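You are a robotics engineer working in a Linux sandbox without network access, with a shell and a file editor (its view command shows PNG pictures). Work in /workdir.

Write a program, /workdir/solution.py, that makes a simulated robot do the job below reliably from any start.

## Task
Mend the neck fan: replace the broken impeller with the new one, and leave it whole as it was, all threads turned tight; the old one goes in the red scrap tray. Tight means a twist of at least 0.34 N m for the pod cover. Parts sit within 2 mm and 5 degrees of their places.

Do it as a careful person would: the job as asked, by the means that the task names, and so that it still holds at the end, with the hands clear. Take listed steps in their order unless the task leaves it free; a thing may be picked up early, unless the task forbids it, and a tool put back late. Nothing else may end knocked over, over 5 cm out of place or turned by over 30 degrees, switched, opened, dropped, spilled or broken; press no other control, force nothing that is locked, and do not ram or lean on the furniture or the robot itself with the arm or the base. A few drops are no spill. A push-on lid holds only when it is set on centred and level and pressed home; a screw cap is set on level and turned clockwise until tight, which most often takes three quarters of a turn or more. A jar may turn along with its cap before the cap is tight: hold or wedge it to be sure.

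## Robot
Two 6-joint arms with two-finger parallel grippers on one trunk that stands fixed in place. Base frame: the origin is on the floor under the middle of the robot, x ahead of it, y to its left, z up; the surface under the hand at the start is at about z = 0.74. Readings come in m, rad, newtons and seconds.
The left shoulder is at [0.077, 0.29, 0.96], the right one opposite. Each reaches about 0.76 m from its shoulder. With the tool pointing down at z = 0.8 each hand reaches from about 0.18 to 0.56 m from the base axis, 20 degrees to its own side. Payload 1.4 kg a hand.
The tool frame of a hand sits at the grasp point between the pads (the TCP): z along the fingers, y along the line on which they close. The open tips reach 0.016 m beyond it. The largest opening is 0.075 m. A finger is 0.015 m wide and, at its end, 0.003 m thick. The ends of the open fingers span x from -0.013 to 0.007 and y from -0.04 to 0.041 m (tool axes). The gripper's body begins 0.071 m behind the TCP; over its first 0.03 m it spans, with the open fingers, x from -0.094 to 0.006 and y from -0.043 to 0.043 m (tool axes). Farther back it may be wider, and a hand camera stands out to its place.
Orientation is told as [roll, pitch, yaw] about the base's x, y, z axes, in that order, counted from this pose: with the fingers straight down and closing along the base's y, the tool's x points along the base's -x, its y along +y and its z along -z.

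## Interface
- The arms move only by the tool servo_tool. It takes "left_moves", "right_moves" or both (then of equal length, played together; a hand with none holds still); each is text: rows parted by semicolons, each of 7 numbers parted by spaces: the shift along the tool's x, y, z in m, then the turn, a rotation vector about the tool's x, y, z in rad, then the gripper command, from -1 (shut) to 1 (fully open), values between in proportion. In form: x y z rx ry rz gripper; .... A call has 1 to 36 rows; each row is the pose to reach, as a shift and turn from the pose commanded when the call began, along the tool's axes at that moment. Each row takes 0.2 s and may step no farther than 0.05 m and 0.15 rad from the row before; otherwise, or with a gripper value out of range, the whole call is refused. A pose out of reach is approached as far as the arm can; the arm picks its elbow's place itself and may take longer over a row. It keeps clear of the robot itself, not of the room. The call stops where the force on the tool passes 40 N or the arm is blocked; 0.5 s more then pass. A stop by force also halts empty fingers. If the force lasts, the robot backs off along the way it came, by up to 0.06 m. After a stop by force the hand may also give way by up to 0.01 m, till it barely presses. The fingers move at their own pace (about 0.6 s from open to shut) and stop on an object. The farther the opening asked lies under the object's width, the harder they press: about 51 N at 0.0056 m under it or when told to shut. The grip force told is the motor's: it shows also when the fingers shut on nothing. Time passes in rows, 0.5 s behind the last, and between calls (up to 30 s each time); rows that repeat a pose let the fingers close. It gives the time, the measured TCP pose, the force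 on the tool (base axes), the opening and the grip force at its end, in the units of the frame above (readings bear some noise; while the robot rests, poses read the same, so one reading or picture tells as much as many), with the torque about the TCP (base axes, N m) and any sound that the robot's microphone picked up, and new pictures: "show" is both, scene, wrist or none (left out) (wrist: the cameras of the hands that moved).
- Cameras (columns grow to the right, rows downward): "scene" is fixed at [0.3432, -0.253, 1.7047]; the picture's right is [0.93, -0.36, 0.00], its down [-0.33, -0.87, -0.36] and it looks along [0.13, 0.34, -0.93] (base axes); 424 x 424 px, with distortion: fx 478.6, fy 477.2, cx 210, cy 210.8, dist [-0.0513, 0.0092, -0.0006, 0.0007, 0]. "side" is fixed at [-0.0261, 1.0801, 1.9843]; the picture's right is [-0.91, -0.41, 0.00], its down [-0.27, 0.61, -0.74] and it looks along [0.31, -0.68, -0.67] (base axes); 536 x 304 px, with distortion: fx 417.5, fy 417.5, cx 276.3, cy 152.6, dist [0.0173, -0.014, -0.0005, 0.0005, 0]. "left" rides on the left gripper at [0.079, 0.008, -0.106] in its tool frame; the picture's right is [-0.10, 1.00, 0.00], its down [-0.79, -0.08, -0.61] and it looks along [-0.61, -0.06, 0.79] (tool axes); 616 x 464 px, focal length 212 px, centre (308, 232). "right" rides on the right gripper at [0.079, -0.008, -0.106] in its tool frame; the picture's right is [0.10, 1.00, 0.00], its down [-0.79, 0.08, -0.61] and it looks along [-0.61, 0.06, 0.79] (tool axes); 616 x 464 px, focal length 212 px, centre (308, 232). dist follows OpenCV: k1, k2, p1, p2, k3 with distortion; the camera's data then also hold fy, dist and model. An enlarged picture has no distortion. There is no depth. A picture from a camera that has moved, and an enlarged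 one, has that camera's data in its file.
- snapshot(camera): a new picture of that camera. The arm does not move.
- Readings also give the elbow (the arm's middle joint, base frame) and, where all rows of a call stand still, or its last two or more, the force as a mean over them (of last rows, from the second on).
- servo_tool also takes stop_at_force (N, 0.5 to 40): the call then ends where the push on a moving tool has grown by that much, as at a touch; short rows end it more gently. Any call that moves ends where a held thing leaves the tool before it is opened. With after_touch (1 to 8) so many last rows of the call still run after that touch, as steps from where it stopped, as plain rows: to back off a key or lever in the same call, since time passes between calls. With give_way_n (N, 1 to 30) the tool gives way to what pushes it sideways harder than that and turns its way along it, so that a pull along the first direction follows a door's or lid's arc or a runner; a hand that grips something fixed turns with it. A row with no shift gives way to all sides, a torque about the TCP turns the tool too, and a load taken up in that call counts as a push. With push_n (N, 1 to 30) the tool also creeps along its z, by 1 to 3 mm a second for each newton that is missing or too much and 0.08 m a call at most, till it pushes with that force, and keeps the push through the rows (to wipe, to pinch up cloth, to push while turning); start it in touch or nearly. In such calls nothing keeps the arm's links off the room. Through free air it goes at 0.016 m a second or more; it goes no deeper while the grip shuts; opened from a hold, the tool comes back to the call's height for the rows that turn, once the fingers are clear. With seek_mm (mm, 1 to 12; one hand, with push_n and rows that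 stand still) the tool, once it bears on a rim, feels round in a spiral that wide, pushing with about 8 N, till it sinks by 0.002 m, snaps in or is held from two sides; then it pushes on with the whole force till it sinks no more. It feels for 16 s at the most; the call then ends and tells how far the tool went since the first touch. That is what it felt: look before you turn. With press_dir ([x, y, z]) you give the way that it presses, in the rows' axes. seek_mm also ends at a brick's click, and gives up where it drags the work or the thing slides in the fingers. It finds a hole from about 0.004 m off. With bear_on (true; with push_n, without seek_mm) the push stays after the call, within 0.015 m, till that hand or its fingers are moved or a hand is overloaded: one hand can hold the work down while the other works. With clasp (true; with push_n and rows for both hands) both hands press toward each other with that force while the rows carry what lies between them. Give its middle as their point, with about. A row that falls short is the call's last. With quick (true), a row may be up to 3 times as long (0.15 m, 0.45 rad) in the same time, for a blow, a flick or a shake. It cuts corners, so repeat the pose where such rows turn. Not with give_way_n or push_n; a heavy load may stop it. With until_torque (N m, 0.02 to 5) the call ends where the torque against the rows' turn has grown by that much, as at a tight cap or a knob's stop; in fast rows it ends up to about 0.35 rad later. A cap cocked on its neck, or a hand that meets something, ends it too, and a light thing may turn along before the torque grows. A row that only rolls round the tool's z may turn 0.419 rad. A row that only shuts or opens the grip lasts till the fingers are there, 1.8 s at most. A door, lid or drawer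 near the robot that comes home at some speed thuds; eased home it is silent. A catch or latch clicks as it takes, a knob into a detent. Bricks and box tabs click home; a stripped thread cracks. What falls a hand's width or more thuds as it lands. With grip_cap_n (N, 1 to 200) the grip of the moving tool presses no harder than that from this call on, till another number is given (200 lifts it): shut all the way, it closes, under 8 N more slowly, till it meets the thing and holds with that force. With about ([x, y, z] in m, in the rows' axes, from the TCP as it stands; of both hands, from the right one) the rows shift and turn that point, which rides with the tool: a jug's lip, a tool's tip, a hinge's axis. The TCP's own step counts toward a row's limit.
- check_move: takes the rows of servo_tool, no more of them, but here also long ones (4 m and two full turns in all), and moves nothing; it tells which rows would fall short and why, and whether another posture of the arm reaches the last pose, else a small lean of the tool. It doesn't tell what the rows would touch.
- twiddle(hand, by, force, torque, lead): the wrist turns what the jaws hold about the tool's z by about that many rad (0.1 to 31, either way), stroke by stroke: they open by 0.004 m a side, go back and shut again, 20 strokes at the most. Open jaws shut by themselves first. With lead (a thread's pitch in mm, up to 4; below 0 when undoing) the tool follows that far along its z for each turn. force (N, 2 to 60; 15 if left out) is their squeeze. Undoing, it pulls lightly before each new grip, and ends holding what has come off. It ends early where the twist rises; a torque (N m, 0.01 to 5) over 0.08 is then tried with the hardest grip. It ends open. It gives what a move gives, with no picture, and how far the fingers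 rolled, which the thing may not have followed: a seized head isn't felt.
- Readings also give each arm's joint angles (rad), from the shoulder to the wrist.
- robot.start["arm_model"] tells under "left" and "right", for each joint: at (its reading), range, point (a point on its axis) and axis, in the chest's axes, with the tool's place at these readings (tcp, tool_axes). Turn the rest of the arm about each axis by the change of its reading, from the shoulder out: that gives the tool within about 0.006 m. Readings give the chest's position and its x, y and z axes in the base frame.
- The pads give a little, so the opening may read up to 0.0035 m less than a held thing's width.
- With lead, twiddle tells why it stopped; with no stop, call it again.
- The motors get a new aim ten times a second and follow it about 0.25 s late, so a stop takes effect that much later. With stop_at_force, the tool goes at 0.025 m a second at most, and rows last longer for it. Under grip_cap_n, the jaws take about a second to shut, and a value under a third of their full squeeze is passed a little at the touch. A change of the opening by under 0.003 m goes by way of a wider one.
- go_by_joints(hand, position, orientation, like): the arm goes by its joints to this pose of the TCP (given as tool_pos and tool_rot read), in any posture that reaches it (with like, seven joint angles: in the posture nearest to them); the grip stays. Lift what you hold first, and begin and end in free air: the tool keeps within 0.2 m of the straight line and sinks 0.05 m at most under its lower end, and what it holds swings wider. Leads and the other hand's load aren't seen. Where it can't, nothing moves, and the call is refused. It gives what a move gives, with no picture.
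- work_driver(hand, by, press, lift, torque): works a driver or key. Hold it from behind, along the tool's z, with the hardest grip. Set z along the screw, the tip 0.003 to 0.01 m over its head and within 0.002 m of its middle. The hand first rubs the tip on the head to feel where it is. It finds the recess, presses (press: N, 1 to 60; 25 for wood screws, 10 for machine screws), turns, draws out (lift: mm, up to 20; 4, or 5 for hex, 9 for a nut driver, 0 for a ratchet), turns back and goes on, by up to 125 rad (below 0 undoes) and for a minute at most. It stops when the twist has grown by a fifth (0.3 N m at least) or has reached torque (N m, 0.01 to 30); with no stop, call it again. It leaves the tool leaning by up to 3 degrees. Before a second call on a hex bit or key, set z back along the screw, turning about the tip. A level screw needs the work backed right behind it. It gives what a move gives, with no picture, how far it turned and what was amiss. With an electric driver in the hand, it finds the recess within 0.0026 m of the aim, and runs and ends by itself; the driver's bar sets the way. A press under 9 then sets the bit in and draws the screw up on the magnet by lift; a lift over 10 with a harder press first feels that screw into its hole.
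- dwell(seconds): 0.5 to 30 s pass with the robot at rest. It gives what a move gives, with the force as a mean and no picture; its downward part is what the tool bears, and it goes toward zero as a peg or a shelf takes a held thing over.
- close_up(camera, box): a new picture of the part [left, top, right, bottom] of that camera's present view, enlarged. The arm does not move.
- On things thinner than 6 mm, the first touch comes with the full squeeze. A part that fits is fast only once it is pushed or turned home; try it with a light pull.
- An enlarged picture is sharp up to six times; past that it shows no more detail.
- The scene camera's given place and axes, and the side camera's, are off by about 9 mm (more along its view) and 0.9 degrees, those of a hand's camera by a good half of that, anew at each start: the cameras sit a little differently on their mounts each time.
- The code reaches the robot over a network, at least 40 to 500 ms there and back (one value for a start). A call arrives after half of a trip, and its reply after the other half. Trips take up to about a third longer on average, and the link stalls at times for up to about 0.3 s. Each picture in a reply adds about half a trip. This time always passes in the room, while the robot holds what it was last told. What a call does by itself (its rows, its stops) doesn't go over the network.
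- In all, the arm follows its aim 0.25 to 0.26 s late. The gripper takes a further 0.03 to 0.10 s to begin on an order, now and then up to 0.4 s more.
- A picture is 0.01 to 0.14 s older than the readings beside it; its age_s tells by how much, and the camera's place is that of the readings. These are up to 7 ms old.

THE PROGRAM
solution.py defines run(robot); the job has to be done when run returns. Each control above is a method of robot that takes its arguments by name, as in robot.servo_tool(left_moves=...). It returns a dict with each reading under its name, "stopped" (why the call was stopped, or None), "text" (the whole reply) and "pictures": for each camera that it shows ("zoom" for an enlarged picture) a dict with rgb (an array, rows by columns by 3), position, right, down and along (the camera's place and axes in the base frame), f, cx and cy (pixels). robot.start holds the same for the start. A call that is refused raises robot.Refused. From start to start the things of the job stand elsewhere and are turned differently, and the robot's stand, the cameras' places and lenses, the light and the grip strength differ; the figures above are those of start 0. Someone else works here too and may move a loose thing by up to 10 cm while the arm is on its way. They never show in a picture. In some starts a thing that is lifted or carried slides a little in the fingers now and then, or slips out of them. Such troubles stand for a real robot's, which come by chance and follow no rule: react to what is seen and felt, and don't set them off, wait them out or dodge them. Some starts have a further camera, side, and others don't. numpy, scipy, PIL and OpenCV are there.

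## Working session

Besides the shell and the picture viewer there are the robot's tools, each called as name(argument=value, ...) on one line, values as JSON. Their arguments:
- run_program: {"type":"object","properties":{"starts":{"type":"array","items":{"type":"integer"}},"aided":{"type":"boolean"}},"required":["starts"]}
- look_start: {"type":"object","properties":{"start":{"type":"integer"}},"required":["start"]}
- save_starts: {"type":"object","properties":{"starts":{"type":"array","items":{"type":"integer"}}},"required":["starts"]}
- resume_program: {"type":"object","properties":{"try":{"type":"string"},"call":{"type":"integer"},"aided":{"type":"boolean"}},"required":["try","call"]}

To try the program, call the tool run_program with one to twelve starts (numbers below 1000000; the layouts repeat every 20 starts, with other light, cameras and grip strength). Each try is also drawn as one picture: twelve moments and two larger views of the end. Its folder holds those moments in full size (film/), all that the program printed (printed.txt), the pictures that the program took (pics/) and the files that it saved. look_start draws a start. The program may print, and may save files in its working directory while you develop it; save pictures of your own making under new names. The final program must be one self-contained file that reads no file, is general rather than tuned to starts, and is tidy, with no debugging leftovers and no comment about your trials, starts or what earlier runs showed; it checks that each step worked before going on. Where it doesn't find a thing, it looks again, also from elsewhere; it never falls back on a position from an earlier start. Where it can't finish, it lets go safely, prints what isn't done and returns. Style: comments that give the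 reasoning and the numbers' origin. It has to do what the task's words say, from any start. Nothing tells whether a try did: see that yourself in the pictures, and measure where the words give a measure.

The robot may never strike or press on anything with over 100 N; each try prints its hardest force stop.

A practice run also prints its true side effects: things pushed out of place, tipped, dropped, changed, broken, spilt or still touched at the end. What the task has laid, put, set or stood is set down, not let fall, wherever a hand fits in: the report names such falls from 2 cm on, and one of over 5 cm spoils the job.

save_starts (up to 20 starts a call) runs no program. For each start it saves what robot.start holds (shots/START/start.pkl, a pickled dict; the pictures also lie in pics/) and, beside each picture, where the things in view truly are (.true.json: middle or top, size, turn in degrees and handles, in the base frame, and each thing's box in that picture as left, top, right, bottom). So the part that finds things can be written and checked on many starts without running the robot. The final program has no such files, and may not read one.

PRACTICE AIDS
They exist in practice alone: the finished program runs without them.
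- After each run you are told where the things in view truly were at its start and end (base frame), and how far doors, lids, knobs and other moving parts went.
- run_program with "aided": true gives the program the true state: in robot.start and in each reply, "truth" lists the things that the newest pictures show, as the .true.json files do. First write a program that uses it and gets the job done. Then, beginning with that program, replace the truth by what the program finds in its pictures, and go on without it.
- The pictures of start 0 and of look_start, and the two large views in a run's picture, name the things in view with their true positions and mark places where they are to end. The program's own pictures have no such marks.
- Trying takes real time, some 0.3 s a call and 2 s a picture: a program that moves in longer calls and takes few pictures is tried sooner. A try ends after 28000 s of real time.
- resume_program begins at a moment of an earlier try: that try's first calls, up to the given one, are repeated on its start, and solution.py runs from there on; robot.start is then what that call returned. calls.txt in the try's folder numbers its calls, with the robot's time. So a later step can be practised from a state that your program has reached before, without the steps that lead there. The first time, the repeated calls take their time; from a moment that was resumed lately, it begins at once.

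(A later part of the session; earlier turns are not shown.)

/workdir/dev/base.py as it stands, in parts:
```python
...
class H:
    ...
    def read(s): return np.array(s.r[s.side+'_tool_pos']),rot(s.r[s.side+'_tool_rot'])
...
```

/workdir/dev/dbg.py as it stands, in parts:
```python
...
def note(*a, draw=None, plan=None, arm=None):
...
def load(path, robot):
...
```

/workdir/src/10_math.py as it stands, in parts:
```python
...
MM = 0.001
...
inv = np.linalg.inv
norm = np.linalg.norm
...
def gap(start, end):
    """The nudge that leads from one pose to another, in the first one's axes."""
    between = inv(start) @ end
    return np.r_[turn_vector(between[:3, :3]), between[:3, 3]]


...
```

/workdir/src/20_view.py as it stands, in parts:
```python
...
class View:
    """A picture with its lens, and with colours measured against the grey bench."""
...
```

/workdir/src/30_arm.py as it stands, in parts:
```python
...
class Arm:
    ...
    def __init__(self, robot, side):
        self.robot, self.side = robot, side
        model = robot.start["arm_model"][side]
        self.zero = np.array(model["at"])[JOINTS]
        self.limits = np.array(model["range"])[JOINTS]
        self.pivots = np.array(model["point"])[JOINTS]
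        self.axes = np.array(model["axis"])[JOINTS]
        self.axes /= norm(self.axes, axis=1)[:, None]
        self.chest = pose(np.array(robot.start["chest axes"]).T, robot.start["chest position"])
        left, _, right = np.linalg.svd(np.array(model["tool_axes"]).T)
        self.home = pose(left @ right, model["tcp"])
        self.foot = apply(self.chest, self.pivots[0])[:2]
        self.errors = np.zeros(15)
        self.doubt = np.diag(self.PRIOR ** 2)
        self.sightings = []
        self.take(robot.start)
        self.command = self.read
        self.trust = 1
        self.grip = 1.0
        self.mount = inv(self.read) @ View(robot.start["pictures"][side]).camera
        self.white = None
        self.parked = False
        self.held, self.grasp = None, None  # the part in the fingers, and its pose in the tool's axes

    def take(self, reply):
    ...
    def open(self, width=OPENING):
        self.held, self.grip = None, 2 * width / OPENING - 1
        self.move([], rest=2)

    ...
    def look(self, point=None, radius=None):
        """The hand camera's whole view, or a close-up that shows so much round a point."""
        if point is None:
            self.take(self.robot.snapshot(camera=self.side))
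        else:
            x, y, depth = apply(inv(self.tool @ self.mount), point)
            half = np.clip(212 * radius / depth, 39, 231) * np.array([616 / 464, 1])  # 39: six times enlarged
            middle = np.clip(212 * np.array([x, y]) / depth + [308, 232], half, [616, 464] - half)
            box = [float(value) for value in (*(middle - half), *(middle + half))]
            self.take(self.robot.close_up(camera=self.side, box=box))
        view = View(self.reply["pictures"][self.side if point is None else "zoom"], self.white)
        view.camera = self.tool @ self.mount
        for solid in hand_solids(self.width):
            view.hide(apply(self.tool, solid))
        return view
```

```bash
cd /workdir; cat src/40_job.py
```

```text
# ---------------------------------------------------------------- the parts

class Part:
    """A round part. Its axes have their origin in the middle of its underside.

    seat is that origin's height in the pod's axes. The fingertips' corner takes the part depth under
    its top and back before its axis, with the fingers open by opening, and squeezes with force."""

    def __init__(self, name, marks, radius, height, seat, depth, back, opening, force):
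        self.name, self.marks, self.radius, self.height, self.seat = name, marks, radius * MM, height * MM, seat * MM
        self.depth, self.back, self.opening, self.force = depth * MM, back * MM, opening * MM, force
        self.place = None  # where it was last seen or left

    def tool(self, place, yaw, lean):
        """The tool pose that grips the part where it stands upright."""
        return upright(*place, yaw) @ hand_at(-self.back, 0, self.height - self.depth, 0, lean)

    def solid(self, matrix):
        return apply(matrix, np.r_[ring(self.radius, 0, 24).points, ring(self.radius, self.height, 24).points])


LEANS = np.array([20, 24, 28, 32, 36, 40]) * DEG  # leaning outward lengthens the reach, and lowers the camera
TRAVEL = 0.85  # the empty hand crosses over the fan boxes (0.816) with its middle this high
STANDING = spread(0.5 * DEG, 0.5 * DEG, 1e-4, 5 * MM, 5 * MM, 2 * MM)
LOOSE = spread(4 * DEG, 4 * DEG, 1e-4, 3 * MM, 3 * MM, 3 * MM)
PINCHED = spread(1 * DEG, 3 * DEG, 1e-4, 2 * MM, 0.5 * MM, 2 * MM)  # the pads fix only what lies across them
GOOD = 0.5  # share of a thing's marks that must lie on edges: true fits have 0.65 or more


class Job:
    def __init__(self, robot):
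        self.robot = robot
        self.arms = [Arm(robot, "right"), Arm(robot, "left")]
        # The knob stands only 8 mm proud of the impeller, whose blades leave 31 mm between them.
        self.cover = Part("cover", cover_marks, 30, 24, 0, depth=16, back=5, opening=75, force=30)
        self.knob = Part("knob", knob_marks, 6.5, 21, -1, depth=9, back=3, opening=18, force=35)
        self.old = Part("broken impeller", impeller_marks, 20, 24, -12, depth=7, back=3, opening=52, force=15)
        self.new = Part("new impeller", impeller_marks, 20, 24, -12, depth=7.5, back=3, opening=50, force=15)
        self.parts = [self.cover, self.knob, self.old, self.new]
        self.fan = self.pod = self.other_pod = self.tray = None
        self.views = []

    # ------------------------------------------------------------ getting to know the bench

    def park(self, arm):
        if not arm.parked:
            arm.travel(hand_at(0.26, 1.2 * arm.foot[1], 0.94, 0, 10 * DEG), TRAVEL)
            arm.parked = True

    def use(self, arm):
        """Only one hand is at the fan at a time, but for holding it down."""
        for other in self.arms:
            if other is not arm:
                self.park(other)
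        return arm

    def vantage(self, arm, place, height, yaw, least_lean=0):
        """A pose from which the camera, so high over the bench, has this place above the fingertips in its view."""
        for lean in np.arange(least_lean, 41 * DEG, 5 * DEG):
            tool = hand_at(0, 0, 0, yaw, lean)
            away = height * np.tan(lean + 18 * DEG)
            eye = np.array([place[0] - away * np.cos(yaw), place[1] - away * np.sin(yaw), BENCH + height])
            tool = shift(*(eye - (tool @ arm.mount)[:3, 3])) @ tool
            if arm.reaches(tool):
                return tool
        return None

    def find_fan(self):
        """Finds the fan's board roughly; its axes are from then on the frame in which both arms are measured."""
        def views():
            yield View(self.robot.snapshot(camera="scene")["pictures"]["scene"])
            for y in (0.05, -0.1, 0.2):
                for arm in self.arms:
                    tool = self.vantage(arm, (0.5, y), 0.36, arm.heading((0.5, y)) / 2)
                    if tool is not None:
                        self.use(arm).travel(tool, TRAVEL)
                        yield arm.look()

        for arm in self.arms:
            self.park(arm)
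        for view in views():
            score, self.fan = search_board(view)
            note("board", score, self.fan[:2, 3], yaw_of(self.fan))
            if score > 0.4:  # the board scores 0.6 to 0.9 in full view, other things 0.2 at most
                return
        raise Trouble("the neck fan was not found")

    def sight_board(self, arm):
        """Measures the hand's true pose by the board, and learns the arm's errors from it."""
        view = arm.look()
        tool, doubt = arm.expect()
        start, reaches = None, (15, 8, 5, 3, 2)
        if len(arm.sightings) == 0:
            score, seeming = search_board(view)
            start, reaches = gap(tool, self.fan @ inv(seeming) @ tool), (25, 15) + reaches
        fit = Fit(lambda x: inv(tool @ nudge(x) @ arm.mount) @ self.fan, 2 * doubt, board_finder(view), reaches, start)
        note("sight", arm.side, fit.hits, fit.x[:3] / DEG, fit.x[3:] / MM, draw=(view, fit))
        if sum(fit.hits) < 70 or fit.hits[4] < 10:
            return False
        arm.white = view.white
        arm.learn(tool @ nudge(fit.x), fit.information)
        view.camera = tool @ nudge(fit.x) @ arm.mount
        self.views = self.views[-2:] + [view]
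        return True

    def calibrate(self, arm):
        """Finds how the camera sits on the hand, and then the arm's errors from several views of the board."""
        middle = apply(self.fan, (0.03, 0, 0))
        heading, seated = arm.heading(middle), False
        for height, part, lean in ((0.27, 0.3, 5), (0.2, 1, 25), (0.2, -0.3, 12), (0.17, 0.4, 18),
                                   (0.3, 0, 0), (0.24, 0.7, 15), (0.22, 0, 20)):
            tool = self.vantage(arm, middle, height, part * heading, lean * DEG)
            if tool is None:
                continue
            self.use(arm).travel(tool, TRAVEL)
            if not seated:
                arm.white = arm.look().white
                view = arm.look(arm.tool[:3, 3], 0.048)
                view.hidden[:] = 0
                fit = fit_mount(view, arm.mount, arm.width)
                note("mount", arm.side, fit.hits, fit.x[:3] / DEG, fit.x[3:] / MM, draw=(view, fit))
                seated = fit.hits[0] >= 45
                if not seated:
                    continue
                arm.mount = inv(fit.pose)
            self.sight_board(arm)
            if len(arm.sightings) == 4:
                return
        if len(arm.sightings) < 2:
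            raise Trouble("the %s hand's camera could not make out the fan's board" % arm.side)

    def find_tag(self):
        """The pod to mend is the one on whose side of the band the red NG tag sticks."""
        x, y = np.mgrid[-0.015:0.015:0.001, -0.015:0.015:0.001]
        reds = []
        for side in (-1, 1):
            patch = apply(self.fan, np.c_[x.ravel() + TAG_X, y.ravel() + side * POD_Y, np.full(x.size, 0.775)])
            reds.append(max(sample(view.scarlet, view.pixels(apply(inv(view.camera), patch))).mean()
                            for view in self.views))
        note("tag", reds)
        side = -1 if reds[0] > reds[1] else 1
        self.pod, self.other_pod = (apply(self.fan, (0, y * POD_Y, SHOULDER)) for y in (side, -side))
        return max(reds) > 0.03 and max(reds) > 2 * min(reds)

    def get_ready(self):
        self.find_fan()
        for arm in self.arms[::-1]:
            self.calibrate(arm)
        if not self.find_tag():
            raise Trouble("the NG tag was not found")
        for part in (self.cover, self.knob, self.old):
            part.place = self.pod + part.seat * UP
        self.search(self.new)

    def lookouts(self, middle):
        """Wide views of the bench from above, first of this place and then of those round it."""
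        for x, y in ((0, 0), (0.12, 0), (0, 0.15), (0, -0.13), (-0.08, 0), (0.1, 0.2), (0.1, -0.15)):
            place = middle[:2] + np.array([x, y])
            for arm in sorted(self.arms, key=lambda arm: norm(arm.foot - place) - 0.1 * (not arm.parked)):
                tool = None if arm.held else self.vantage(arm, place, 0.32, arm.heading(place) / 2)
                if tool is not None:
                    arm.grip = 1.0
                    self.use(arm).travel(tool, TRAVEL)
                    self.views = self.views[-2:] + [arm.look()]
                    yield arm, self.views[-1]
                    break

    def ground(self, x, y):
        along, across = apply(inv(self.fan), (x, y, 0))[:2]
        return BOARD_TOP if BOARD_X[0] < along < BOARD_X[1] and abs(across) < BOARD_Y else BENCH

    def search(self, part):
        """Looks over the bench until it has seen the part standing upright."""
        middle = self.pod + (-0.05, -0.06, 0) if part.place is None else part.place
        for arm, view in self.lookouts(middle):
            places = likely_places(view, part.marks, self.ground)
            note("likely", part.name, [(round(float(score), 2), place[:2].round(3)) for score, place in places[:4]], draw=(view,))
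            for score, place in places[:4]:
                found = self.locate(arm, part, place) if score > 0.15 else None
                if found is not None and abs(found[2] - self.ground(*found[:2])) < 6 * MM:
                    part.place = np.r_[found[:2], self.ground(*found[:2])]
                    return
        raise Trouble("the %s was not found" % part.name)

    def find_tray(self):
        middle = self.pod + (0.03, -0.13, 0) if self.tray is None else self.tray[:3, 3]
        score, self.tray = search_tray(self.views[-1])
        note("tray", score, self.tray[:2, 3], yaw_of(self.tray) / DEG)
        if score > 0.6:
            return
        for _, view in self.lookouts(middle):
            score, self.tray = search_tray(view)
            note("tray", score, self.tray[:2, 3], yaw_of(self.tray) / DEG, draw=(view,))
            if score > 0.5:
                return
        raise Trouble("the red tray was not found")

    def parking(self, part, arm, lean):
        """The bare spot nearest to the pod that leaves room for the fingers round every part."""
        view = self.views[-1]
        bare = from_above(view, bare_bench(view), BENCH)[0] > 0.5
        room = ndimage.distance_transform_edt(bare) * CELL - part.radius
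        for other in self.parts:
            if other is not part and other.place is not None:
                room = np.minimum(room, norm(GRID - other.place[:2], axis=2) - other.radius - part.radius - 0.015)
        cost = np.where(room > 0.008, norm(GRID - self.pod[:2], axis=2) + 6 * np.maximum(0, 0.025 - room)
                        + 0.3 * norm(GRID - arm.foot, axis=2), np.inf)
        note("parking", part.name, plan=(bare, cost))
        for index in np.argsort(cost, axis=None)[:4000:40]:
            cell = np.unravel_index(index, cost.shape)
            spot = np.r_[GRID[cell], BENCH]
            if np.isfinite(cost[cell]) and self.serves(arm, part, lean, spot):
                return spot
        raise Trouble("there is no free spot for the %s" % part.name)

    # ------------------------------------------------------------ choosing the hand

    def serves(self, arm, part, lean, *places):
        tools = [part.tool(place, arm.heading(place), lean) for place in places]
        return arm.reaches(*tools, *(raised(tool, 0.82 - tool[2, 3] + 0.016) for tool in tools))

    def choose(self, part, *places, arms=None):
        """The arm, and its least lean, that can hold the part upright at all these places."""
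        for lean in LEANS:
            for arm in sorted(arms or self.arms, key=lambda arm: max(norm(arm.foot - place[:2]) for place in places)):
                if self.serves(arm, part, lean, *places):
                    return arm, lean
        return None, None

    def swing(self, arm, lean):
        """The first and last yaw of the longest stroke, up to 80 degrees, in which the arm can turn the cover."""
        ends = []
        for way in (-1, 1):
            yaw = arm.heading(self.pod)
            for _ in range(8):
                if not arm.reaches(raised(self.cover.tool(self.pod, yaw + way * 5 * DEG, lean), 0.03)):
                    break
                yaw += way * 5 * DEG
            ends.append(yaw)
        return ends

    # ------------------------------------------------------------ close-ups

    def locate(self, arm, part, place):
        """The place of a part that stands near this one, or None."""
        view = arm.look(place + part.height / 2 * UP, part.radius + 0.014)
        fit = fit_thing(view, part.marks, shift(*place), STANDING, span=12 * MM)
        note("locate", part.name, fit.place[:3, 3] / MM, round(fit.share, 2), draw=(view, fit))
        return fit.place[:3, 3] if fit.share > GOOD and sum(fit.hits) > 40 else None

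    def check_grasp(self, arm, view):
        """Measures how the held part lies in the fingers, and hides it from later fits in this view."""
        part = arm.held
        fit = fit_thing(view, part.marks, arm.tool @ arm.grasp, PINCHED, (0, 2), 6 * MM)
        note("grasp", part.name, fit.x[:2] / DEG, fit.x[3:] / MM, round(fit.share, 2), draw=(view, fit))
        if fit.share > GOOD:
            arm.grasp = inv(arm.tool) @ fit.place
        view.hide(part.solid(arm.tool @ arm.grasp))
        view.gradients.clear()
        return fit.share > GOOD

    def see_pod(self, arm, radius=0.043, height=0.006):
        """Measures the open pod, and in the same picture the part in the hand."""
        view = arm.look(self.pod + height * UP, radius)
        if arm.held:
            self.check_grasp(arm, view)
        fit = fit_thing(view, pod_marks, shift(*self.pod), STANDING)
        note("pod", fit.place[:3, 3] / MM, fit.x[:2] / DEG, fit.hits, round(fit.share, 2), draw=(view, fit))
        if fit.share < GOOD * 0.8 or sum(fit.hits) < 30:
            raise Trouble("the pod could not be made out")
        self.pod = fit.place[:3, 3]
        return view

    # ------------------------------------------------------------ handling

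    def hover(self, arm, goal, wanted, tolerance):
        """Brings the hand to the pose that wanted() measures, and returns the aim that brings it there.

        Every move ends about 0.5 mm off at random, so the aim is a mean over several approaches."""
        arm.trust = 0
        for count in range(1, 9):
            arm.settle(goal)
            measured = wanted()
            if measured is None:
                return None
            change, miss = gap(goal, measured), (measured - arm.tool)[:3, 3]
            goal = goal @ nudge(change / (min(count, 3) if norm(change[3:]) < 1.5 * MM else 1))
            note("hover", miss / MM)
            if count > 1 and norm(miss[:2]) < tolerance * (1 + 0.1 * count) and abs(miss[2]) < 1.5 * MM:
                return goal
        return goal

    def sink(self, arm, goal, depth, step=3 * MM):
        """Goes straight down from a hover. The first joint eases back into its play, so it passes no jitter on."""
        arm.move(line(goal, arm.aside(-0.7 * MM) @ raised(goal, -depth), step), free=False)

    def grip(self, arm, part, yaw, lean, measure):
        """Lowers the open fingers round a part whose place measure() gives, and shuts them. False: it is not there."""
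        above = part.depth + 4 * MM
        arm.grip = 2 * part.opening / OPENING - 1
        self.use(arm).travel(raised(part.tool(part.place, yaw, lean), above + 0.012), TRAVEL)

        def wanted():
            place = measure()
            if place is not None:
                part.place = place
                return raised(part.tool(place, yaw, lean), above)
            return None

        goal = wanted()
        for _ in range(3):
            goal = goal if goal is None else self.hover(arm, goal, wanted, 0.8 * MM if part is self.knob else 1.2 * MM)
            if goal is None:
                return False
            self.sink(arm, goal, above)
            note("down", (arm.tool - raised(goal, -above))[:3, 3] / MM, arm.force)
            if arm.tool[2, 3] - goal[2, 3] + above < 2.5 * MM:
                arm.shut(part.force)
                note("shut", arm.width, arm=arm)
                if abs(arm.width - 2 * part.radius) < 4 * MM:
                    arm.held, arm.grasp = part, inv(arm.tool) @ upright(*part.place, yaw)
                    return True
                arm.open(part.opening)
            arm.go(goal, 5 * MM)
        raise Trouble("the %s could not be gripped" % part.name)

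    def holding(self, arm, place, yaw):
        """The tool pose that stands the held part upright at this place."""
        return upright(*place, yaw) @ inv(arm.grasp)

    def carry(self, arm, place, yaw):
        """Carries the held part to a place, its underside 5 mm higher than the fan on the way."""
        goal = self.holding(arm, place, yaw)
        arm.travel(goal, goal[2, 3] - place[2] + FAN_TOP + 5 * MM)

    def look_at_hand(self, arm):
        view = arm.look(apply(arm.tool @ arm.grasp, arm.held.height / 2 * UP), arm.held.radius + 0.014)
        return self.check_grasp(arm, view)

    def set_down(self, arm, place):
        """Stands the held part on the level ground at this place, and takes the hand away."""
        part, yaw = arm.held, arm.heading(place)
        self.carry(arm, place + 0.012 * UP, yaw)
        self.look_at_hand(arm)
        arm.go(self.holding(arm, place + 2 * MM * UP, yaw), 4 * MM)
        arm.press(2)
        part.place = (arm.tool @ arm.grasp)[:3, 3]
        note("set", part.name, (part.place - place) / MM, arm=arm)
        arm.open(part.opening + (6 * MM if part is self.knob else 0))
        arm.go(raised(arm.tool, part.depth + 0.012), 5 * MM)

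    def fetch(self, part, goal):
        """Takes up a part from the bench with an arm that can bring it to the goal."""
        for _ in range(5):
            arm, lean = self.choose(part, part.place, goal)
            note("fetch", part.name, arm and arm.side, lean and lean / DEG)
            if arm is None:
                raise Trouble("the %s is out of reach" % part.name)
            if self.grip(arm, part, arm.heading(part.place), lean, lambda: self.locate(arm, part, part.place)):
                arm.go(raised(arm.tool, 0.012), 4 * MM)
                self.look_at_hand(arm)
                return arm
            self.search(part)
        raise Trouble("the %s could not be picked up" % part.name)

    def seated(self, arm, part):
        self.see_pod(arm)
        return self.pod + part.seat * UP

    def lower_onto(self, arm, entry, yaw, clear=2.5 * MM):
        """Centres the held part over the pod and lowers it until its underside is well past the height entry."""
        part = arm.held
        self.carry(arm, self.pod + (entry + 0.012) * UP, yaw)

        def wanted():
            self.see_pod(arm, 0.046, 0.012)
            return self.holding(arm, self.pod + (entry + clear) * UP, yaw)

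        goal = wanted()
        for _ in range(8):
            goal = self.hover(arm, goal, wanted, 0.6 * MM)
            self.sink(arm, goal, clear + 4 * MM, 2.5 * MM)
            self.see_pod(arm, 0.046, 0.012)
            offset = (arm.tool @ arm.grasp)[:3, 3] - self.pod - entry * UP
            note("onto", offset / MM, arm=arm)
            if offset[2] < -1.5 * MM:
                return goal
        raise Trouble("the %s does not go on" % part.name)

    # ------------------------------------------------------------ the steps

    def cover_arm(self):
        """The arm and lean with the best stroke for the cover; every degree of lean is worth three of stroke."""
        choices = [(arm, lean, self.swing(arm, lean)) for arm in self.arms for lean in LEANS[:4]
                   if self.serves(arm, self.cover, lean, self.pod)]
        if not choices:
            raise Trouble("the pod is out of reach")
        return max(choices, key=lambda choice: choice[2][1] - choice[2][0] - 3 * choice[1] - 0.01 * norm(choice[0].foot - self.pod[:2]))

    def twist(self, arm, first, last, rise, **options):
        """Turns the hand about the pod's axis, in rows of about 7 degrees."""
        axis, start = shift(self.pod[0], self.pod[1], 0), arm.true_pose(arm.solve(arm.command, arm.joints)[0])[0]
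        shares = np.linspace(0, 1, int(abs(last - first) / (7 * DEG)) + 2)[1:]
        arm.move([axis @ upright(0, 0, rise * share, (last - first) * share) @ inv(axis) @ start for share in shares], **options)

    def take_cover_off(self):
        cover = self.cover
        arm, lean, (first, last) = self.cover_arm()
        note("cover arm", arm.side, lean / DEG, first / DEG, last / DEG)
        spot = self.parking(cover, arm, lean)
        if not self.grip(arm, cover, first, lean, lambda: self.locate(arm, cover, cover.place)):
            raise Trouble("the cover was not found on the pod")
        self.pod = cover.place
        for stroke_count in range(1, 20):
            self.twist(arm, first, last, (last - first) / (2 * np.pi) * 6 * MM, free=False)
            note("undo", arm.twist, arm=arm)
            if stroke_count * (last - first) > 200 * DEG:
                start = arm.tool
                arm.move(line(start, raised(start, 7 * MM), 2 * MM), free=False)
                self.see_pod(arm)
                lift = (arm.tool @ arm.grasp)[2, 3] - self.pod[2]
                note("lift", lift / MM, arm=arm)
                if lift > 6 * MM:
                    self.set_down(arm, spot)
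                    return
                arm.move(line(arm.tool, start, 2 * MM), free=False)
            grasp = arm.grasp
            arm.open()
            self.twist(arm, last, first, 0)
            arm.shut(cover.force)
            arm.held, arm.grasp = cover, grasp
        raise Trouble("the cover does not come off")

    def hold_down(self, arm):
        """Bears with shut fingers on the other pod's near edge, since the knob would lift the whole fan."""
        toward = (self.pod - self.other_pod) / norm(self.pod - self.other_pod)
        x, y, _ = self.other_pod + 0.018 * toward
        away = pose(turn(12 * DEG * np.cross(toward, UP)))
        tools = [shift(x, y, FAN_TOP + 4 * MM) @ away @ hand_at(0, 0, 0, arm.heading((x, y)), lean) for lean in LEANS[1:]]
        tool = next((tool for tool in tools if arm.reaches(tool, raised(tool, 0.04))), None)
        if tool is None:
            raise Trouble("the other pod is out of reach")
        arm.grip = -1.0
        arm.travel(tool, TRAVEL)
        arm.press(20, rows=8, bear_on=True)
        note("hold", arm.force, arm=arm)

    def take_knob_off(self):
        knob = self.knob
        arm, holder = self.arms if self.pod[1] < self.other_pod[1] else self.arms[::-1]
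        lean = self.choose(knob, self.pod, arms=[arm])[1]
        note("knob arm", lean and lean / DEG)
        if lean is None:
            raise Trouble("the knob is out of reach")
        spot = self.parking(knob, arm, lean)
        knob.place = self.pod + knob.seat * UP
        self.grip(arm, knob, arm.heading(self.pod), lean, lambda: self.seated(arm, knob))
        self.hold_down(holder)
        arm.move(line(arm.tool, raised(arm.tool, 0.012), 1.5 * MM))
        note("pull", arm.heard("pop"), arm=arm)
        arm.go(raised(arm.tool, 0.012), 4 * MM)
        holder.go(raised(holder.tool, 0.03), 0.01)
        self.park(holder)
        self.set_down(arm, spot)

    def scrap_old(self):
        old = self.old
        self.find_tray()
        goal = apply(self.tray, TRAY_FLOOR * UP)
        arm, lean = self.choose(old, self.pod, goal)
        note("old arm", arm and arm.side, lean and lean / DEG)
        old.place = self.pod + old.seat * UP
        self.grip(arm, old, arm.heading(self.pod), lean, lambda: self.seated(arm, old))
        arm.go(raised(arm.tool, 0.025), 3 * MM)
        self.set_down(arm, goal)

    def fit_new(self):
        new = self.new
        arm = self.fetch(new, self.pod)
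        goal = self.lower_onto(arm, SHAFT_TOP, arm.heading(self.pod))
        arm.move(line(arm.tool, raised(goal, new.seat - SHAFT_TOP - 2.5 * MM + 1 * MM), 3 * MM), free=False)
        note("in", arm=arm)
        arm.open(new.opening)
        arm.go(raised(arm.tool, 0.02), 5 * MM)
        view = self.see_pod(arm)
        fit = fit_thing(view, new.marks, shift(*(self.pod + new.seat * UP)), LOOSE)
        note("new seat", (fit.place[:3, 3] - self.pod) / MM, tilt_of(fit.place) / DEG, fit.share, arm=arm, draw=(view, fit))
        new.place = self.pod + new.seat * UP

    def fit_knob(self):
        knob = self.knob
        arm = self.fetch(knob, self.pod)
        self.lower_onto(arm, SHAFT_TOP, arm.heading(self.pod))
        for force in (5, 10, 15):
            arm.press(force, rows=6)
            note("press", force, ((arm.tool @ arm.grasp)[:3, 3] - self.pod) / MM, arm=arm)
        arm.open(knob.opening)
        arm.go(raised(arm.tool, 0.02), 5 * MM)
        view = self.see_pod(arm)
        fit = fit_thing(view, knob.marks, shift(*(self.pod + knob.seat * UP)), LOOSE)
        note("knob seat", (fit.place[:3, 3] - self.pod) / MM, tilt_of(fit.place) / DEG, fit.share, arm=arm, draw=(view, fit))
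        knob.place = self.pod + knob.seat * UP
```

```bash
cd /workdir; cat dev/build.sh dev/dbg.py dev/r1.py dev/lib.py dev/mont.py
```

```text
cd /workdir; cat src/[1-4]?_*.py dev/dbg.py dev/$1.py > solution.py; python3 -m pyflakes solution.py 2>/dev/null; python3 -c "import ast;ast.parse(open('solution.py').read())"

# ---- development only
import pickle, os, sys, time
np.set_printoptions(precision=2, suppress=True, linewidth=200)
NAMES = {'pod cover': 'cov', 'retaining knob': 'knob', 'broken impeller': 'old', 'new impeller': 'new', 'neck fan body': 'body', 'red scrap tray': 'tray'}
def truth(r, name):
    for t in r.get('truth', []):
        if t['name'] == name and 'centre' in t: return t
def tt(r, *names):
    return ' '.join(f"{NAMES[n]}:{','.join(str(int(round(v*1e3))) for v in t['centre'])} y{t['yaw']:.0f} t{t['tilt']}" for n in (names or NAMES) for t in [truth(r, n)] if t)
def draw(name, view, fits, scale=1):
    im = cv2.resize(view.rgb[..., ::-1].astype(np.uint8), None, fx=scale, fy=scale)
    for f in fits:
        for e in f.edges:
            for q, m in zip(e.found, e.misses(f.pose)):
                cv2.circle(im, tuple(np.round(((q + .5) * scale - .5)*8).astype(int)), 8, (0, 255, 0) if abs(m) < .7 else (0, 0, 255), -1, shift=3)
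    cv2.imwrite(name, im)
_draw = draw
class Counter:
    now = None
    def __init__(s, robot): s.r = robot; s.n = 0; s.start = robot.start; s.Refused = robot.Refused; s.last = {}; s.truth = {}; Counter.now = s
    def __getattr__(s, k):
        def f(**kw):
            s.n += 1; r = s.last = getattr(s.r, k)(**kw)
            if r.get('pictures'): s.truth = r
            odd = [l[:140] for l in r['text'].split('\n') if not l.startswith(('left_', 'right_', 'chest', 't:', 'left joints', 'right joints', 'truth', 'picture', 'zoom', 'left:', 'right:', 'scene:'))]
            if odd and k == 'servo_tool': note('!', *odd)
            return r
        return f
_log = []
def note(*a, draw=None, plan=None, arm=None):
    c = Counter.now
    if not _log: _log.append(open('log.txt', 'w')); os.makedirs('d', exist_ok=True)
    if arm is not None: a = a + ('| F', arm.force, 'Mz', arm.twist, 'w', arm.width)
    if draw and len(draw) > 1 and a[0] in ('pod', 'locate', 'new seat', 'knob seat'): a = a + ('|', tt(c.truth, 'pod cover', 'retaining knob', 'broken impeller', 'new impeller', 'neck fan body'))
    print(c.n, 't%.0f' % c.last.get('t', 0), *[round(x, 4) if isinstance(x, float) else x for x in a], file=_log[0], flush=True)
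    if draw:
        v = draw[0]; _draw('d/%03d_%s.jpg' % (c.n, a[0].replace(' ', '_')), v, draw[1:])
        pickle.dump(dict(data=dict(rgb=v.rgb.astype(np.uint8), f=v.focal[0], fy=v.focal[1], cx=v.centre[0] + .5, cy=v.centre[1] + .5, right=v.camera[:3, 0], down=v.camera[:3, 1], along=v.camera[:3, 2], position=v.camera[:3, 3]), white=v.white, hidden=np.packbits(v.hidden), place=getattr(draw[-1], 'place', None), truth=c.truth.get('truth')), open('d/%03d_%s.pkl' % (c.n, a[0].replace(' ', '_')), 'wb'))
    if plan:
        bare, cost = plan; im = np.dstack([bare * 120, bare * 120, np.isfinite(cost) * 255]).astype(np.uint8); im[np.unravel_index(cost.argmin(), cost.shape)] = 255
        cv2.imwrite('d/%03d_%s.png' % (c.n, a[0]), im[::-1, ::-1])
def save(name, job):
    r = job.robot; job.robot = None
    for a in job.arms: a.robot = None
    for v in job.views: v.gradients.clear()
    import copy
    def plain(o): return dict(o.__dict__)
    st = dict(n=r.n, job={k: v for k, v in job.__dict__.items() if k not in ('arms', 'parts', 'cover', 'knob', 'old', 'new', 'views')}, arms=[{k: (v.name if k == 'held' and v else v) for k, v in a.__dict__.items()} for a in job.arms], parts=[{k: v for k, v in p.__dict__.items() if k == 'place' or k.startswith('state')} for p in job.parts],
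              views=[(v.rgb.astype(np.uint8), v.focal, v.centre, v.camera, v.white, v.hidden) for v in job.views])
    pickle.dump(st, open(name + '.pkl', 'wb')); job.robot = r
    for a in job.arms: a.robot = r
    note('CHECKPOINT', name)
def load(path, robot):
    st = pickle.load(open(path, 'rb')); robot.n = st['n']; real = robot.start
    robot.start = pickle.load(open('/workdir/shots/0/start.pkl', 'rb')); job = Job(robot); robot.start = real
    job.__dict__.update(st['job']); job.robot = robot
    for p, d in zip(job.parts, st['parts']): p.__dict__.update(d)
    for a, d in zip(job.arms, st['arms']):
        a.__dict__.update(d); a.robot = robot; a.held = next((p for p in job.parts if p.name == a.held), None)
    for rgb, f, c, cam, w, h in st['views']:
        v = View(dict(rgb=rgb, f=f[0], fy=f[1], cx=c[0] + .5, cy=c[1] + .5, right=cam[:3, 0], down=cam[:3, 1], along=cam[:3, 2], position=cam[:3, 3]), w); v.hidden = h; job.views.append(v)
    return job
def unpack(path):
    e = pickle.load(open(path, 'rb')); v = View(e['data'], e['white']); v.hidden = np.unpackbits(e['hidden'])[:v.hidden.size].reshape(v.hidden.shape); return v, e
def run(robot):
    job = Job(Counter(robot))
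    for k, step in enumerate((job.get_ready, job.take_cover_off, job.take_knob_off, job.scrap_old, job.fit_new, job.fit_knob)):
        try: step()
        except Trouble as e: print(step.__name__, e); return
        save('c%d' % k, job)
import glob
for _f in sorted(glob.glob('/workdir/src/[1-4]?_*.py')) + ['/workdir/dev/dbg.py']: exec(open(_f).read())
from scipy.optimize import least_squares
def multi(entries, circles, axis0, reaches=(14, 8, 5, 3, 2), fixed=(), out='v/a.png', prior=(0.15*DEG, 0.4*MM), cols=2):
    """circles: name -> (r, z, channel fn, sign, part fn(cos to eye), zname); joint fit of the axis, radii, heights"""
    names = list(circles); n = len(entries)
    znames = sorted({c[5] for c in circles.values()}); z0 = {c[5]: c[1] for c in circles.values()}
    x = np.r_[axis0, [circles[k][0] for k in names], [z0[k] for k in znames], np.zeros(6 * n)]; x0 = x.copy(); m = 2 + len(names) + len(znames)
    views = [View(e['pic'], e['white']) for e in entries]
    def cam(x, i): return inv(entries[i]['seen'] @ nudge(x[m + 6 * i:m + 6 * i + 6]) @ entries[i]['mount']) @ shift(x[0], x[1], 0)
    def rz(x, k): return x[2 + names.index(k)], x[2 + len(names) + znames.index(circles[k][5])]
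    for reach in reaches:
        E = []
        for i, v in enumerate(views):
            eye = inv(cam(x, i))[:3, 3]; u = np.r_[eye[:2] / norm(eye[:2]), 0]
            for k in names:
                c = ring(*rz(x, k), 120); c = c[circles[k][4](c.out @ u)]
                e = Edges(v, cam(x, i), c, circles[k][2](v), circles[k][3], reach, 1.0); e.keep(e.strength > 0.012)
                E.append((i, k, e, e.points[:, :2] / norm(e.points[:, :2], axis=1)[:, None]))
        def res(x):
            r = []
            for i, k, e, d in E:
                R, z = rz(x, k); e.points = np.c_[d * R, np.full(len(d), z)]; r.append(e.misses(cam(x, i)))
            pr = [x[m:].reshape(-1, 6) / np.r_[[prior[0]] * 3, [prior[1]] * 3] * 0.7]
            fx = [(x[2 + len(names) + znames.index(k)] - z0[k]) / 1e-5 if k in znames else (x[2 + names.index(k)] - circles[k][0]) / 1e-5 for k in fixed]
            return np.r_[np.concatenate(r), pr[0].ravel(), fx]
        x = least_squares(res, x, loss='cauchy', f_scale=max(.5, reach / 4), x_scale=1e-3).x
    res(x)
    print('axis', x[:2] / MM); print(x[m:].reshape(-1, 6) / np.r_[[DEG] * 3, [MM] * 3])
    for k in names: print(k, np.array(rz(x, k)) / MM, [(int((abs(e.misses(cam(x, i))) < .7).sum()), len(e.points)) for i, kk, e, d in E if kk == k])
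    ims = []
    for j, v in enumerate(views):
        im = v.rgb[..., ::-1].astype(np.uint8).copy()
        for i, k, e, d in E:
            if i == j:
                for q, mm in zip(e.found, e.misses(cam(x, i))): cv2.circle(im, tuple(np.round(q * 8).astype(int)), 8, (0, 255, 0) if abs(mm) < .7 else (0, 0, 255), -1, shift=3)
        ims.append(im)
    while len(ims) % cols: ims.append(ims[0] * 0)
    cv2.imwrite(out, np.vstack([np.hstack(ims[k:k + cols]) for k in range(0, len(ims), cols)]))
    return x
import sys,cv2,numpy as np,glob
# usage: mont.py out cols width files...
out,cols,w=sys.argv[1],int(sys.argv[2]),int(sys.argv[3]);t=[]
for f in sys.argv[4:]:
    im=cv2.imread(f);h=int(w*464/616)
    s=min(w/im.shape[1],h/im.shape[0]);im=cv2.resize(im,None,fx=s,fy=s,interpolation=cv2.INTER_AREA if s<1 else cv2.INTER_CUBIC)
    c=np.zeros((h,w,3),np.uint8);c[:min(h,im.shape[0]),:min(w,im.shape[1])]=im[:h,:w]
    p=f.split('/');cv2.putText(c,(p[1].split('start')[-1]+':' if p[0]=='runs' else '')+p[-1][:-4],(3,14),0,0.5,(0,255,255),1);t.append(c)
while len(t)%cols:t.append(np.zeros_like(t[0]))
cv2.imwrite(out,np.vstack([np.hstack(t[k:k+cols]) for k in range(0,len(t),cols)]))
```

run_program(starts=[5,8], aided=true)

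```text
start 5: the program crashed; ended at 11 s after 5 calls; force stops 0; side effects: none; picture: runs/019_start5/film.png
truly, at the start (base frame, m): new impeller middle [0.319, -0.065, 0.752], turned -59.0 degrees; pod cover middle [0.455, -0.027, 0.78], turned -90.0 degrees; broken impeller middle [0.455, -0.027, 0.768], turned -90.0 degrees; red scrap tray top [0.538, -0.173, 0.744], turned 30.0 degrees; pink fan box middle [0.385, -0.376, 0.778], turned -91.0 degrees; red scrap tray middle [0.538, -0.173, 0.755], turned 30.0 degrees; neck fan body middle [0.522, 0.035, 0.769], turned -90.0 degrees; purple fan box middle [0.385, -0.462, 0.778], turned -90.0 degrees; scent pad middle [0.503, 0.355, 0.745], turned -90.0 degrees; yellow key middle [0.363, 0.425, 0.745], turned -90.0 degrees; shipping label middle [0.568, -0.49, 0.815], turned -90.0 degrees; blue cell middle [0.453, 0.423, 0.754], turned -90.0 degrees; white lead box middle [0.398, -0.541, 0.76], turned -89.0 degrees; scent cap middle [0.568, 0.355, 0.745], turned -90.0 degrees; label feeder middle [0.594, -0.49, 0.777], turned -90.0 degrees; white key middle [0.363, 0.48, 0.745], turned -90.0 degrees
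truly, at the end (base frame, m): new impeller middle [0.319, -0.065, 0.752], turned -59.0 degrees; retaining knob middle [0.455, -0.027, 0.778], turned -90.0 degrees; pod cover middle [0.455, -0.027, 0.78], turned -90.0 degrees; broken impeller middle [0.455, -0.027, 0.768], turned -90.0 degrees; red scrap tray top [0.538, -0.173, 0.744], turned 30.0 degrees; neck fan body middle [0.522, 0.035, 0.769], turned -90.0 degrees; pink fan box middle [0.385, -0.376, 0.778], turned -91.0 degrees; purple fan box middle [0.385, -0.462, 0.778], turned -90.0 degrees; red scrap tray middle [0.538, -0.173, 0.755], turned 30.0 degrees; white lead box middle [0.398, -0.541, 0.76], turned -89.0 degrees; shipping label middle [0.568, -0.49, 0.815], turned -90.0 degrees; scent pad middle [0.503, 0.355, 0.745], turned -90.0 degrees; scent cap middle [0.568, 0.355, 0.745], turned -90.0 degrees; label feeder middle [0.594, -0.49, 0.777], turned -90.0 degrees; fan carton left bottom flap middle [0.35, -0.7, 0.749], turned to 0.0 degrees (shut 90.0, open 0.0); leaflet middle [0.802, -0.121, 0.873], turned -82.0 degrees
truly, parts that move: fan carton left bottom flap turns from 90 (shut) to 0 (open) degrees: 0 at the start, 0 to 0 on the way, 0 at the end; fan carton front bottom flap turns from 90 (shut) to 0 (open) degrees: 0 at the start, 0 to 0 on the way, 0 at the end
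Traceback (most recent call last):
  File "solution.py", line 1317, in run
    try: step()
         ~~~~^^
  File "solution.py", line 894, in get_ready
    self.calibrate(arm)
    ~~~~~~~~~~~~~~^^^^^
  File "solution.py", line 863, in calibrate
    arm.white = arm.look().white
                ~~~~~~~~^^
  File "solution.py", line 733, in look
    self.take(self.robot.snapshot(camera=self.side))
    ~~~~~~~~~^^^^^^^^^^^^^^^^^^^^^^^^^^^^^^^^^^^^^^^
  File "solution.py", line 567, in take
    rotation = Rotation.from_euler("xyz", reply[self.side + "_tool_rot"]).as_matrix() @ FINGERS_DOWN
                                          ~~~~~^^^^^^^^^^^^^^^^^^^^^^^^^
KeyError: 'left_tool_rot'

start 8: the program crashed; ended at 11 s after 5 calls; force stops 0; side effects: none; picture: runs/019_start8/film.png
truly, at the start (base frame, m): new impeller middle [0.379, 0.002, 0.752], turned 75.0 degrees; pod cover middle [0.405, 0.123, 0.78], turned -90.0 degrees; broken impeller middle [0.405, 0.123, 0.768], turned -90.0 degrees; red scrap tray top [0.508, -0.022, 0.744], turned -98.0 degrees; pink fan box middle [0.335, -0.226, 0.778], turned -91.0 degrees; neck fan body middle [0.472, 0.185, 0.769], turned -90.0 degrees; purple fan box middle [0.335, -0.312, 0.778], turned -90.0 degrees; red scrap tray middle [0.508, -0.022, 0.755], turned -98.0 degrees; white lead box middle [0.348, -0.391, 0.76], turned -89.0 degrees; scent pad middle [0.453, 0.505, 0.745], turned -90.0 degrees; shipping label middle [0.518, -0.34, 0.815], turned -90.0 degrees; scent cap middle [0.518, 0.505, 0.745], turned -90.0 degrees; yellow key middle [0.313, 0.575, 0.745], turned -90.0 degrees; blue cell middle [0.403, 0.573, 0.754], turned -90.0 degrees; label feeder middle [0.544, -0.34,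 0.777], turned -90.0 degrees
truly, at the end (base frame, m): new impeller middle [0.379, 0.002, 0.752], turned 75.0 degrees; retaining knob middle [0.405, 0.123, 0.778], turned -90.0 degrees; pod cover middle [0.405, 0.123, 0.78], turned -90.0 degrees; broken impeller middle [0.405, 0.123, 0.768], turned -90.0 degrees; red scrap tray top [0.508, -0.022, 0.744], turned -98.0 degrees; neck fan body middle [0.472, 0.185, 0.769], turned -90.0 degrees; purple fan box middle [0.335, -0.312, 0.778], turned -90.0 degrees; white lead box middle [0.348, -0.391, 0.76], turned -89.0 degrees; pink fan box middle [0.335, -0.226, 0.778], turned -91.0 degrees; red scrap tray middle [0.508, -0.022, 0.755], turned -98.0 degrees; fan carton left bottom flap middle [0.301, -0.55, 0.749], turned to 0.0 degrees (shut 90.0, open 0.0); shipping label middle [0.518, -0.34, 0.815], turned -90.0 degrees; fan carton front bottom flap middle [0.297, -0.57, 0.742], turned to 0.0 degrees (shut 90.0, open 0.0); fan carton left wall middle [0.398, -0.55, 0.749], turned to 2.0 degrees (shut 90.0, open 0.0); fan carton middle [0.398, -0.57, 0.742], turned -90.0 degrees; label feeder middle [0.544, -0.34, 0.777], turned -90.0 degrees
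truly, parts that move: fan carton left bottom flap turns from 90 (shut) to 0 (open) degrees: 0 at the start, 0 to 0 on the way, 0 at the end; fan carton front bottom flap turns from 90 (shut) to 0 (open) degrees: 0 at the start, 0 to 0 on the way, 0 at the end; fan carton left wall turns from 90 (shut) to 0 (open) degrees: 2 at the start, 2 to 2 on the way, 2 at the end; fan carton left top flap turns from 90 (shut) to 0 (open) degrees: 0 at the start, 0 to 0 on the way, 0 at the end; fan carton front top flap turns from 90 (shut) to 0 (open) degrees: 0 at the start, 0 to 0 on the way, 0 at the end
Traceback (most recent call last):
  File "solution.py", line 1317, in run
    try: step()
         ~~~~^^
  File "solution.py", line 894, in get_ready
    self.calibrate(arm)
    ~~~~~~~~~~~~~~^^^^^
  File "solution.py", line 863, in calibrate
    arm.white = arm.look().white
                ~~~~~~~~^^
  File "solution.py", line 733, in look
    self.take(self.robot.snapshot(camera=self.side))
    ~~~~~~~~~^^^^^^^^^^^^^^^^^^^^^^^^^^^^^^^^^^^^^^^
  File "solution.py", line 567, in take
    rotation = Rotation.from_euler("xyz", reply[self.side + "_tool_rot"]).as_matrix() @ FINGERS_DOWN
                                          ~~~~~^^^^^^^^^^^^^^^^^^^^^^^^^
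KeyError: 'left_tool_rot'
```

```bash
cd /workdir; grep -n "def look" -A22 old/*arm*.py | head -50; python3 - <<'E'
import pickle
s=pickle.load(open('shots/5/start.pkl','rb'))
p=s['pictures']['left'];print({k:v for k,v in p.items() if k!='rgb'}); print(s['left_tool_pos'],s['left_tool_rot'])
E
```

```text
{'position': array([0.2304, 0.1319, 1.0788]), 'right': array([ 0.1033,  0.9947, -0.002 ]), 'down': array([ 0.7903, -0.0809,  0.6075]), 'along': array([ 0.6041, -0.0644, -0.7943]), 'f': 212.3, 'cx': 308.0, 'cy': 232.0, 'age_s': 0.032}
[0.3086, 0.1231, 0.9714] [-0.001, 0.007, -0.005]grep: old/*arm*.py: No such file or directory
```

```bash
cd /workdir; python3 - <<'E'
s=open('src/30_arm.py').read()
s=s.replace('''            self.take(self.robot.snapshot(camera=self.side))
''','''            picture = self.robot.snapshot(camera=self.side)["pictures"][self.side]
''')
s=s.replace('''            self.take(self.robot.close_up(camera=self.side, box=box))
        view = View(self.reply["pictures"][self.side if point is None else "zoom"], self.white)
''','''            picture = self.robot.close_up(camera=self.side, box=box)["pictures"]["zoom"]
        view = View(picture, self.white)
        creep = gap(self.read, view.camera @ inv(self.told_mount))  # note(
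        if norm(creep[3:]) > 0.35 * MM: note("creep", creep[3:] / MM)
''')
s=s.replace('''        self.white = None
''','''        self.told_mount = self.mount  # note(
        self.white = None
''')
open('src/30_arm.py','w').write(s)
s=open('dev/dbg.py').read()
s=s.replace("s.n += 1; r = s.last = getattr(s.r, k)(**kw)","s.n += 1; r = getattr(s.r, k)(**kw)\n            if 't' in r: s.last = r")
open('dev/dbg.py','w').write(s)
E
sh dev/build.sh r1
```

```text
(no output)
```

run_program(starts=[5], aided=true)

```text
start 5: the program ran to its end; ended at 80 s after 46 calls; force stops 0; side effects: nf cover is still touched; picture: runs/020_start5/film.png
truly, at the start (base frame, m): new impeller middle [0.319, -0.065, 0.752], turned -59.0 degrees; pod cover middle [0.455, -0.027, 0.78], turned -90.0 degrees; broken impeller middle [0.455, -0.027, 0.768], turned -90.0 degrees; red scrap tray top [0.538, -0.173, 0.744], turned 30.0 degrees; pink fan box middle [0.385, -0.376, 0.778], turned -91.0 degrees; red scrap tray middle [0.538, -0.173, 0.755], turned 30.0 degrees; neck fan body middle [0.522, 0.035, 0.769], turned -90.0 degrees; purple fan box middle [0.385, -0.462, 0.778], turned -90.0 degrees; scent pad middle [0.503, 0.355, 0.745], turned -90.0 degrees; yellow key middle [0.363, 0.425, 0.745], turned -90.0 degrees; shipping label middle [0.568, -0.49, 0.815], turned -90.0 degrees; blue cell middle [0.453, 0.423, 0.754], turned -90.0 degrees; white lead box middle [0.398, -0.541, 0.76], turned -89.0 degrees; scent cap middle [0.568, 0.355, 0.745], turned -90.0 degrees; label feeder middle [0.594, -0.49, 0.777], turned -90.0 degrees; white key middle [0.363, 0.48, 0.745], turned -90.0 degrees
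truly, at the end (base frame, m): new impeller middle [0.319, -0.065, 0.752], turned -59.0 degrees; retaining knob middle [0.457, -0.027, 0.778], turned -89.0 degrees; pod cover middle [0.454, -0.026, 0.786], turned 148.0 degrees; broken impeller middle [0.456, -0.027, 0.768], turned -89.0 degrees; red scrap tray top [0.538, -0.173, 0.744], turned 30.0 degrees; neck fan body middle [0.522, 0.036, 0.769], turned -89.0 degrees; red scrap tray middle [0.538, -0.173, 0.755], turned 30.0 degrees; blue cell middle [0.453, 0.423, 0.754], turned -90.0 degrees; strap eye middle [0.356, 0.535, 0.749], turned -90.0 degrees; key board middle [0.453, 0.512, 0.758], turned -90.0 degrees; scent pad middle [0.503, 0.355, 0.745], turned -90.0 degrees; pink fan box middle [0.385, -0.376, 0.778], turned -91.0 degrees; leaflet middle [0.802, -0.121, 0.873], turned -82.0 degrees; scent cap middle [0.568, 0.355, 0.745], turned -90.0 degrees; purple fan box middle [0.385, -0.462, 0.778], turned -90.0 degrees
truly, parts that move: fan carton left bottom flap turns from 90 (shut) to 0 (open) degrees: 0 at the start, 0 to 0 on the way, 0 at the end; fan carton front bottom flap turns from 90 (shut) to 0 (open) degrees: 0 at the start, 0 to 0 on the way, 0 at the end
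take_cover_off the pod could not be made out
```

```bash
cd /workdir; cat runs/020_start5/log.txt | cut -c1-260; ls runs/020_start5/d
```

```text
3 t6 board 0.8443 [0.44 0.04] 0.0
6 t11 mount left [72] [-0.18 -0.13 -0.16] [-0.9   4.62  2.59]
7 t11 sight left [50, 36, 10, 31, 33] [ 3.22 -1.66 -2.59] [17.47 -5.38 -5.32]
9 t15 creep [0.4  0.39 0.18]
9 t15 sight left [50, 49, 10, 3, 27] [-0.02  0.02  0.4 ] [ 0.9  -2.16 -0.96]
11 t18 sight left [50, 16, 1, 25, 23] [ 0.02  0.08 -0.1 ] [-0.36  1.82  0.81]
13 t21 creep [0.38 0.27 0.11]
13 t21 sight left [50, 32, 7, 20, 35] [0.06 0.05 0.22] [ 0.61 -1.24 -0.12]
16 t30 creep [0.23 0.39 0.11]
17 t30 creep [0.22 0.39 0.1 ]
17 t30 mount right [69] [-0.14 -0.01 -0.23] [ 1.87  0.04 10.94]
18 t30 creep [0.22 0.39 0.1 ]
18 t30 sight right [49, 30, 4, 36, 26] [3.43 2.11 0.22] [13.91 -6.63 -2.43]
20 t34 creep [ 0.73  0.03 -0.17]
20 t34 sight right [50, 2, 11, 48, 25] [-0.08  0.36  0.1 ] [-0.11  0.13  0.85]
22 t37 creep [0.22 0.56 0.23]
22 t37 sight right [50, 28, 0, 15, 21] [0.07 0.03 0.06] [-1.12 -0.73  0.1 ]
24 t40 creep [0.33 0.03 0.17]
24 t40 sight right [49, 11, 7, 33, 32] [ 0.12  0.09 -0.16] [0.83 0.88 0.37]
24 t40 tag [np.float32(0.050586496), np.float32(0.0)]
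26 t43 likely new impeller [(0.66, array([ 0.3 , -0.06])), (0.12, array([ 0.34, -0.38])), (0.11, array([ 0.45, -0.01])), (0.1, array([ 0.43, -0.43]))]
27 t43 locate new impeller [301.72 -62.77 740.29] 0.89 | cov:455,-27,780 y-90 t0 knob:455,-27,778 y-90 t0 old:455,-27,768 y-90 t0 new:319,-65,752 y-59 t0 body:522,35,769 y-90 t0
27 t43 CHECKPOINT c0
27 t43 cover arm right 20.0 -3.9937 76.0063
27 t43 parking cover
29 t48 creep [-0.15  0.48  0.43]
29 t48 locate cover [438.28 -25.06 767.29] 0.81 | cov:455,-27,780 y-90 t0 knob:455,-27,778 y-90 t0 old:455,-27,768 y-90 t0 new:319,-65,752 y-59 t0 body:522,35,769 y-90 t0
31 t49 locate cover [437.72 -24.1  767.2 ] 0.81 | cov:455,-27,780 y-90 t0 knob:455,-27,778 y-90 t0 old:455,-27,768 y-90 t0 new:319,-65,752 y-59 t0 body:522,35,769 y-90 t0
31 t49 hover [ 0.54 -0.24 -1.52]
33 t51 creep [0.25 0.2  0.24]
33 t51 locate cover [437.91 -24.13 767.26] 0.84 | cov:455,-27,780 y-90 t0 knob:455,-27,778 y-90 t0 old:455,-27,768 y-90 t0 new:319,-65,752 y-59 t0 body:522,35,769 y-90 t0
33 t51 hover [-0.44  0.31  0.02]
34 t54 down [ 0.37 -1.15  0.12] [-0.4 -0.1  2.3]
35 t56 shut 0.0583 | F [1.2 0.7 1.4] Mz 0.02 w 0.0583
36 t59 undo -0.05 | F [-5.5 -2.5  0.9] Mz -0.05 w 0.0583
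40 t69 undo -0.06 | F [-2.3 -0.9  1.4] Mz -0.06 w 0.0583
44 t79 undo -0.04 | F [-7.8 -4.6  1. ] Mz -0.04 w 0.0585
46 t80 creep [ 0.86  0.12 -0.06]
46 t80 grasp cover [-0.25 -0.09] [ 1.8  -0.86  0.53] 0.79
46 t80 pod [440.87 -24.18 766.67] [1.96 0.44] [6, 5, 4, 4, 4, 11] 0.26 | cov:454,-26,786 y148 t0 knob:457,-27,778 y-89 t0 old:456,-27,768 y-89 t0 new:319,-65,752 y-59 t0 body:522,36,769 y-89 t0
006_mount.jpg
006_mount.pkl
007_sight.jpg
007_sight.pkl
009_sight.jpg
009_sight.pkl
011_sight.jpg
011_sight.pkl
013_sight.jpg
013_sight.pkl
017_mount.jpg
017_mount.pkl
018_sight.jpg
018_sight.pkl
020_sight.jpg
020_sight.pkl
022_sight.jpg
022_sight.pkl
024_sight.jpg
024_sight.pkl
026_likely.jpg
026_likely.pkl
027_locate.jpg
027_locate.pkl
027_parking.png
029_locate.jpg
029_locate.pkl
031_locate.jpg
031_locate.pkl
033_locate.jpg
033_locate.pkl
046_grasp.jpg
046_grasp.pkl
046_pod.jpg
046_pod.pkl
```

```bash
cd /workdir; D=runs/020_start5/d; python3 dev/mont.py v/a.png 3 500 $D/007_sight.jpg $D/026_likely.jpg $D/027_parking.png $D/033_locate.jpg $D/046_grasp.jpg $D/046_pod.jpg
```

```text
(no output)
```

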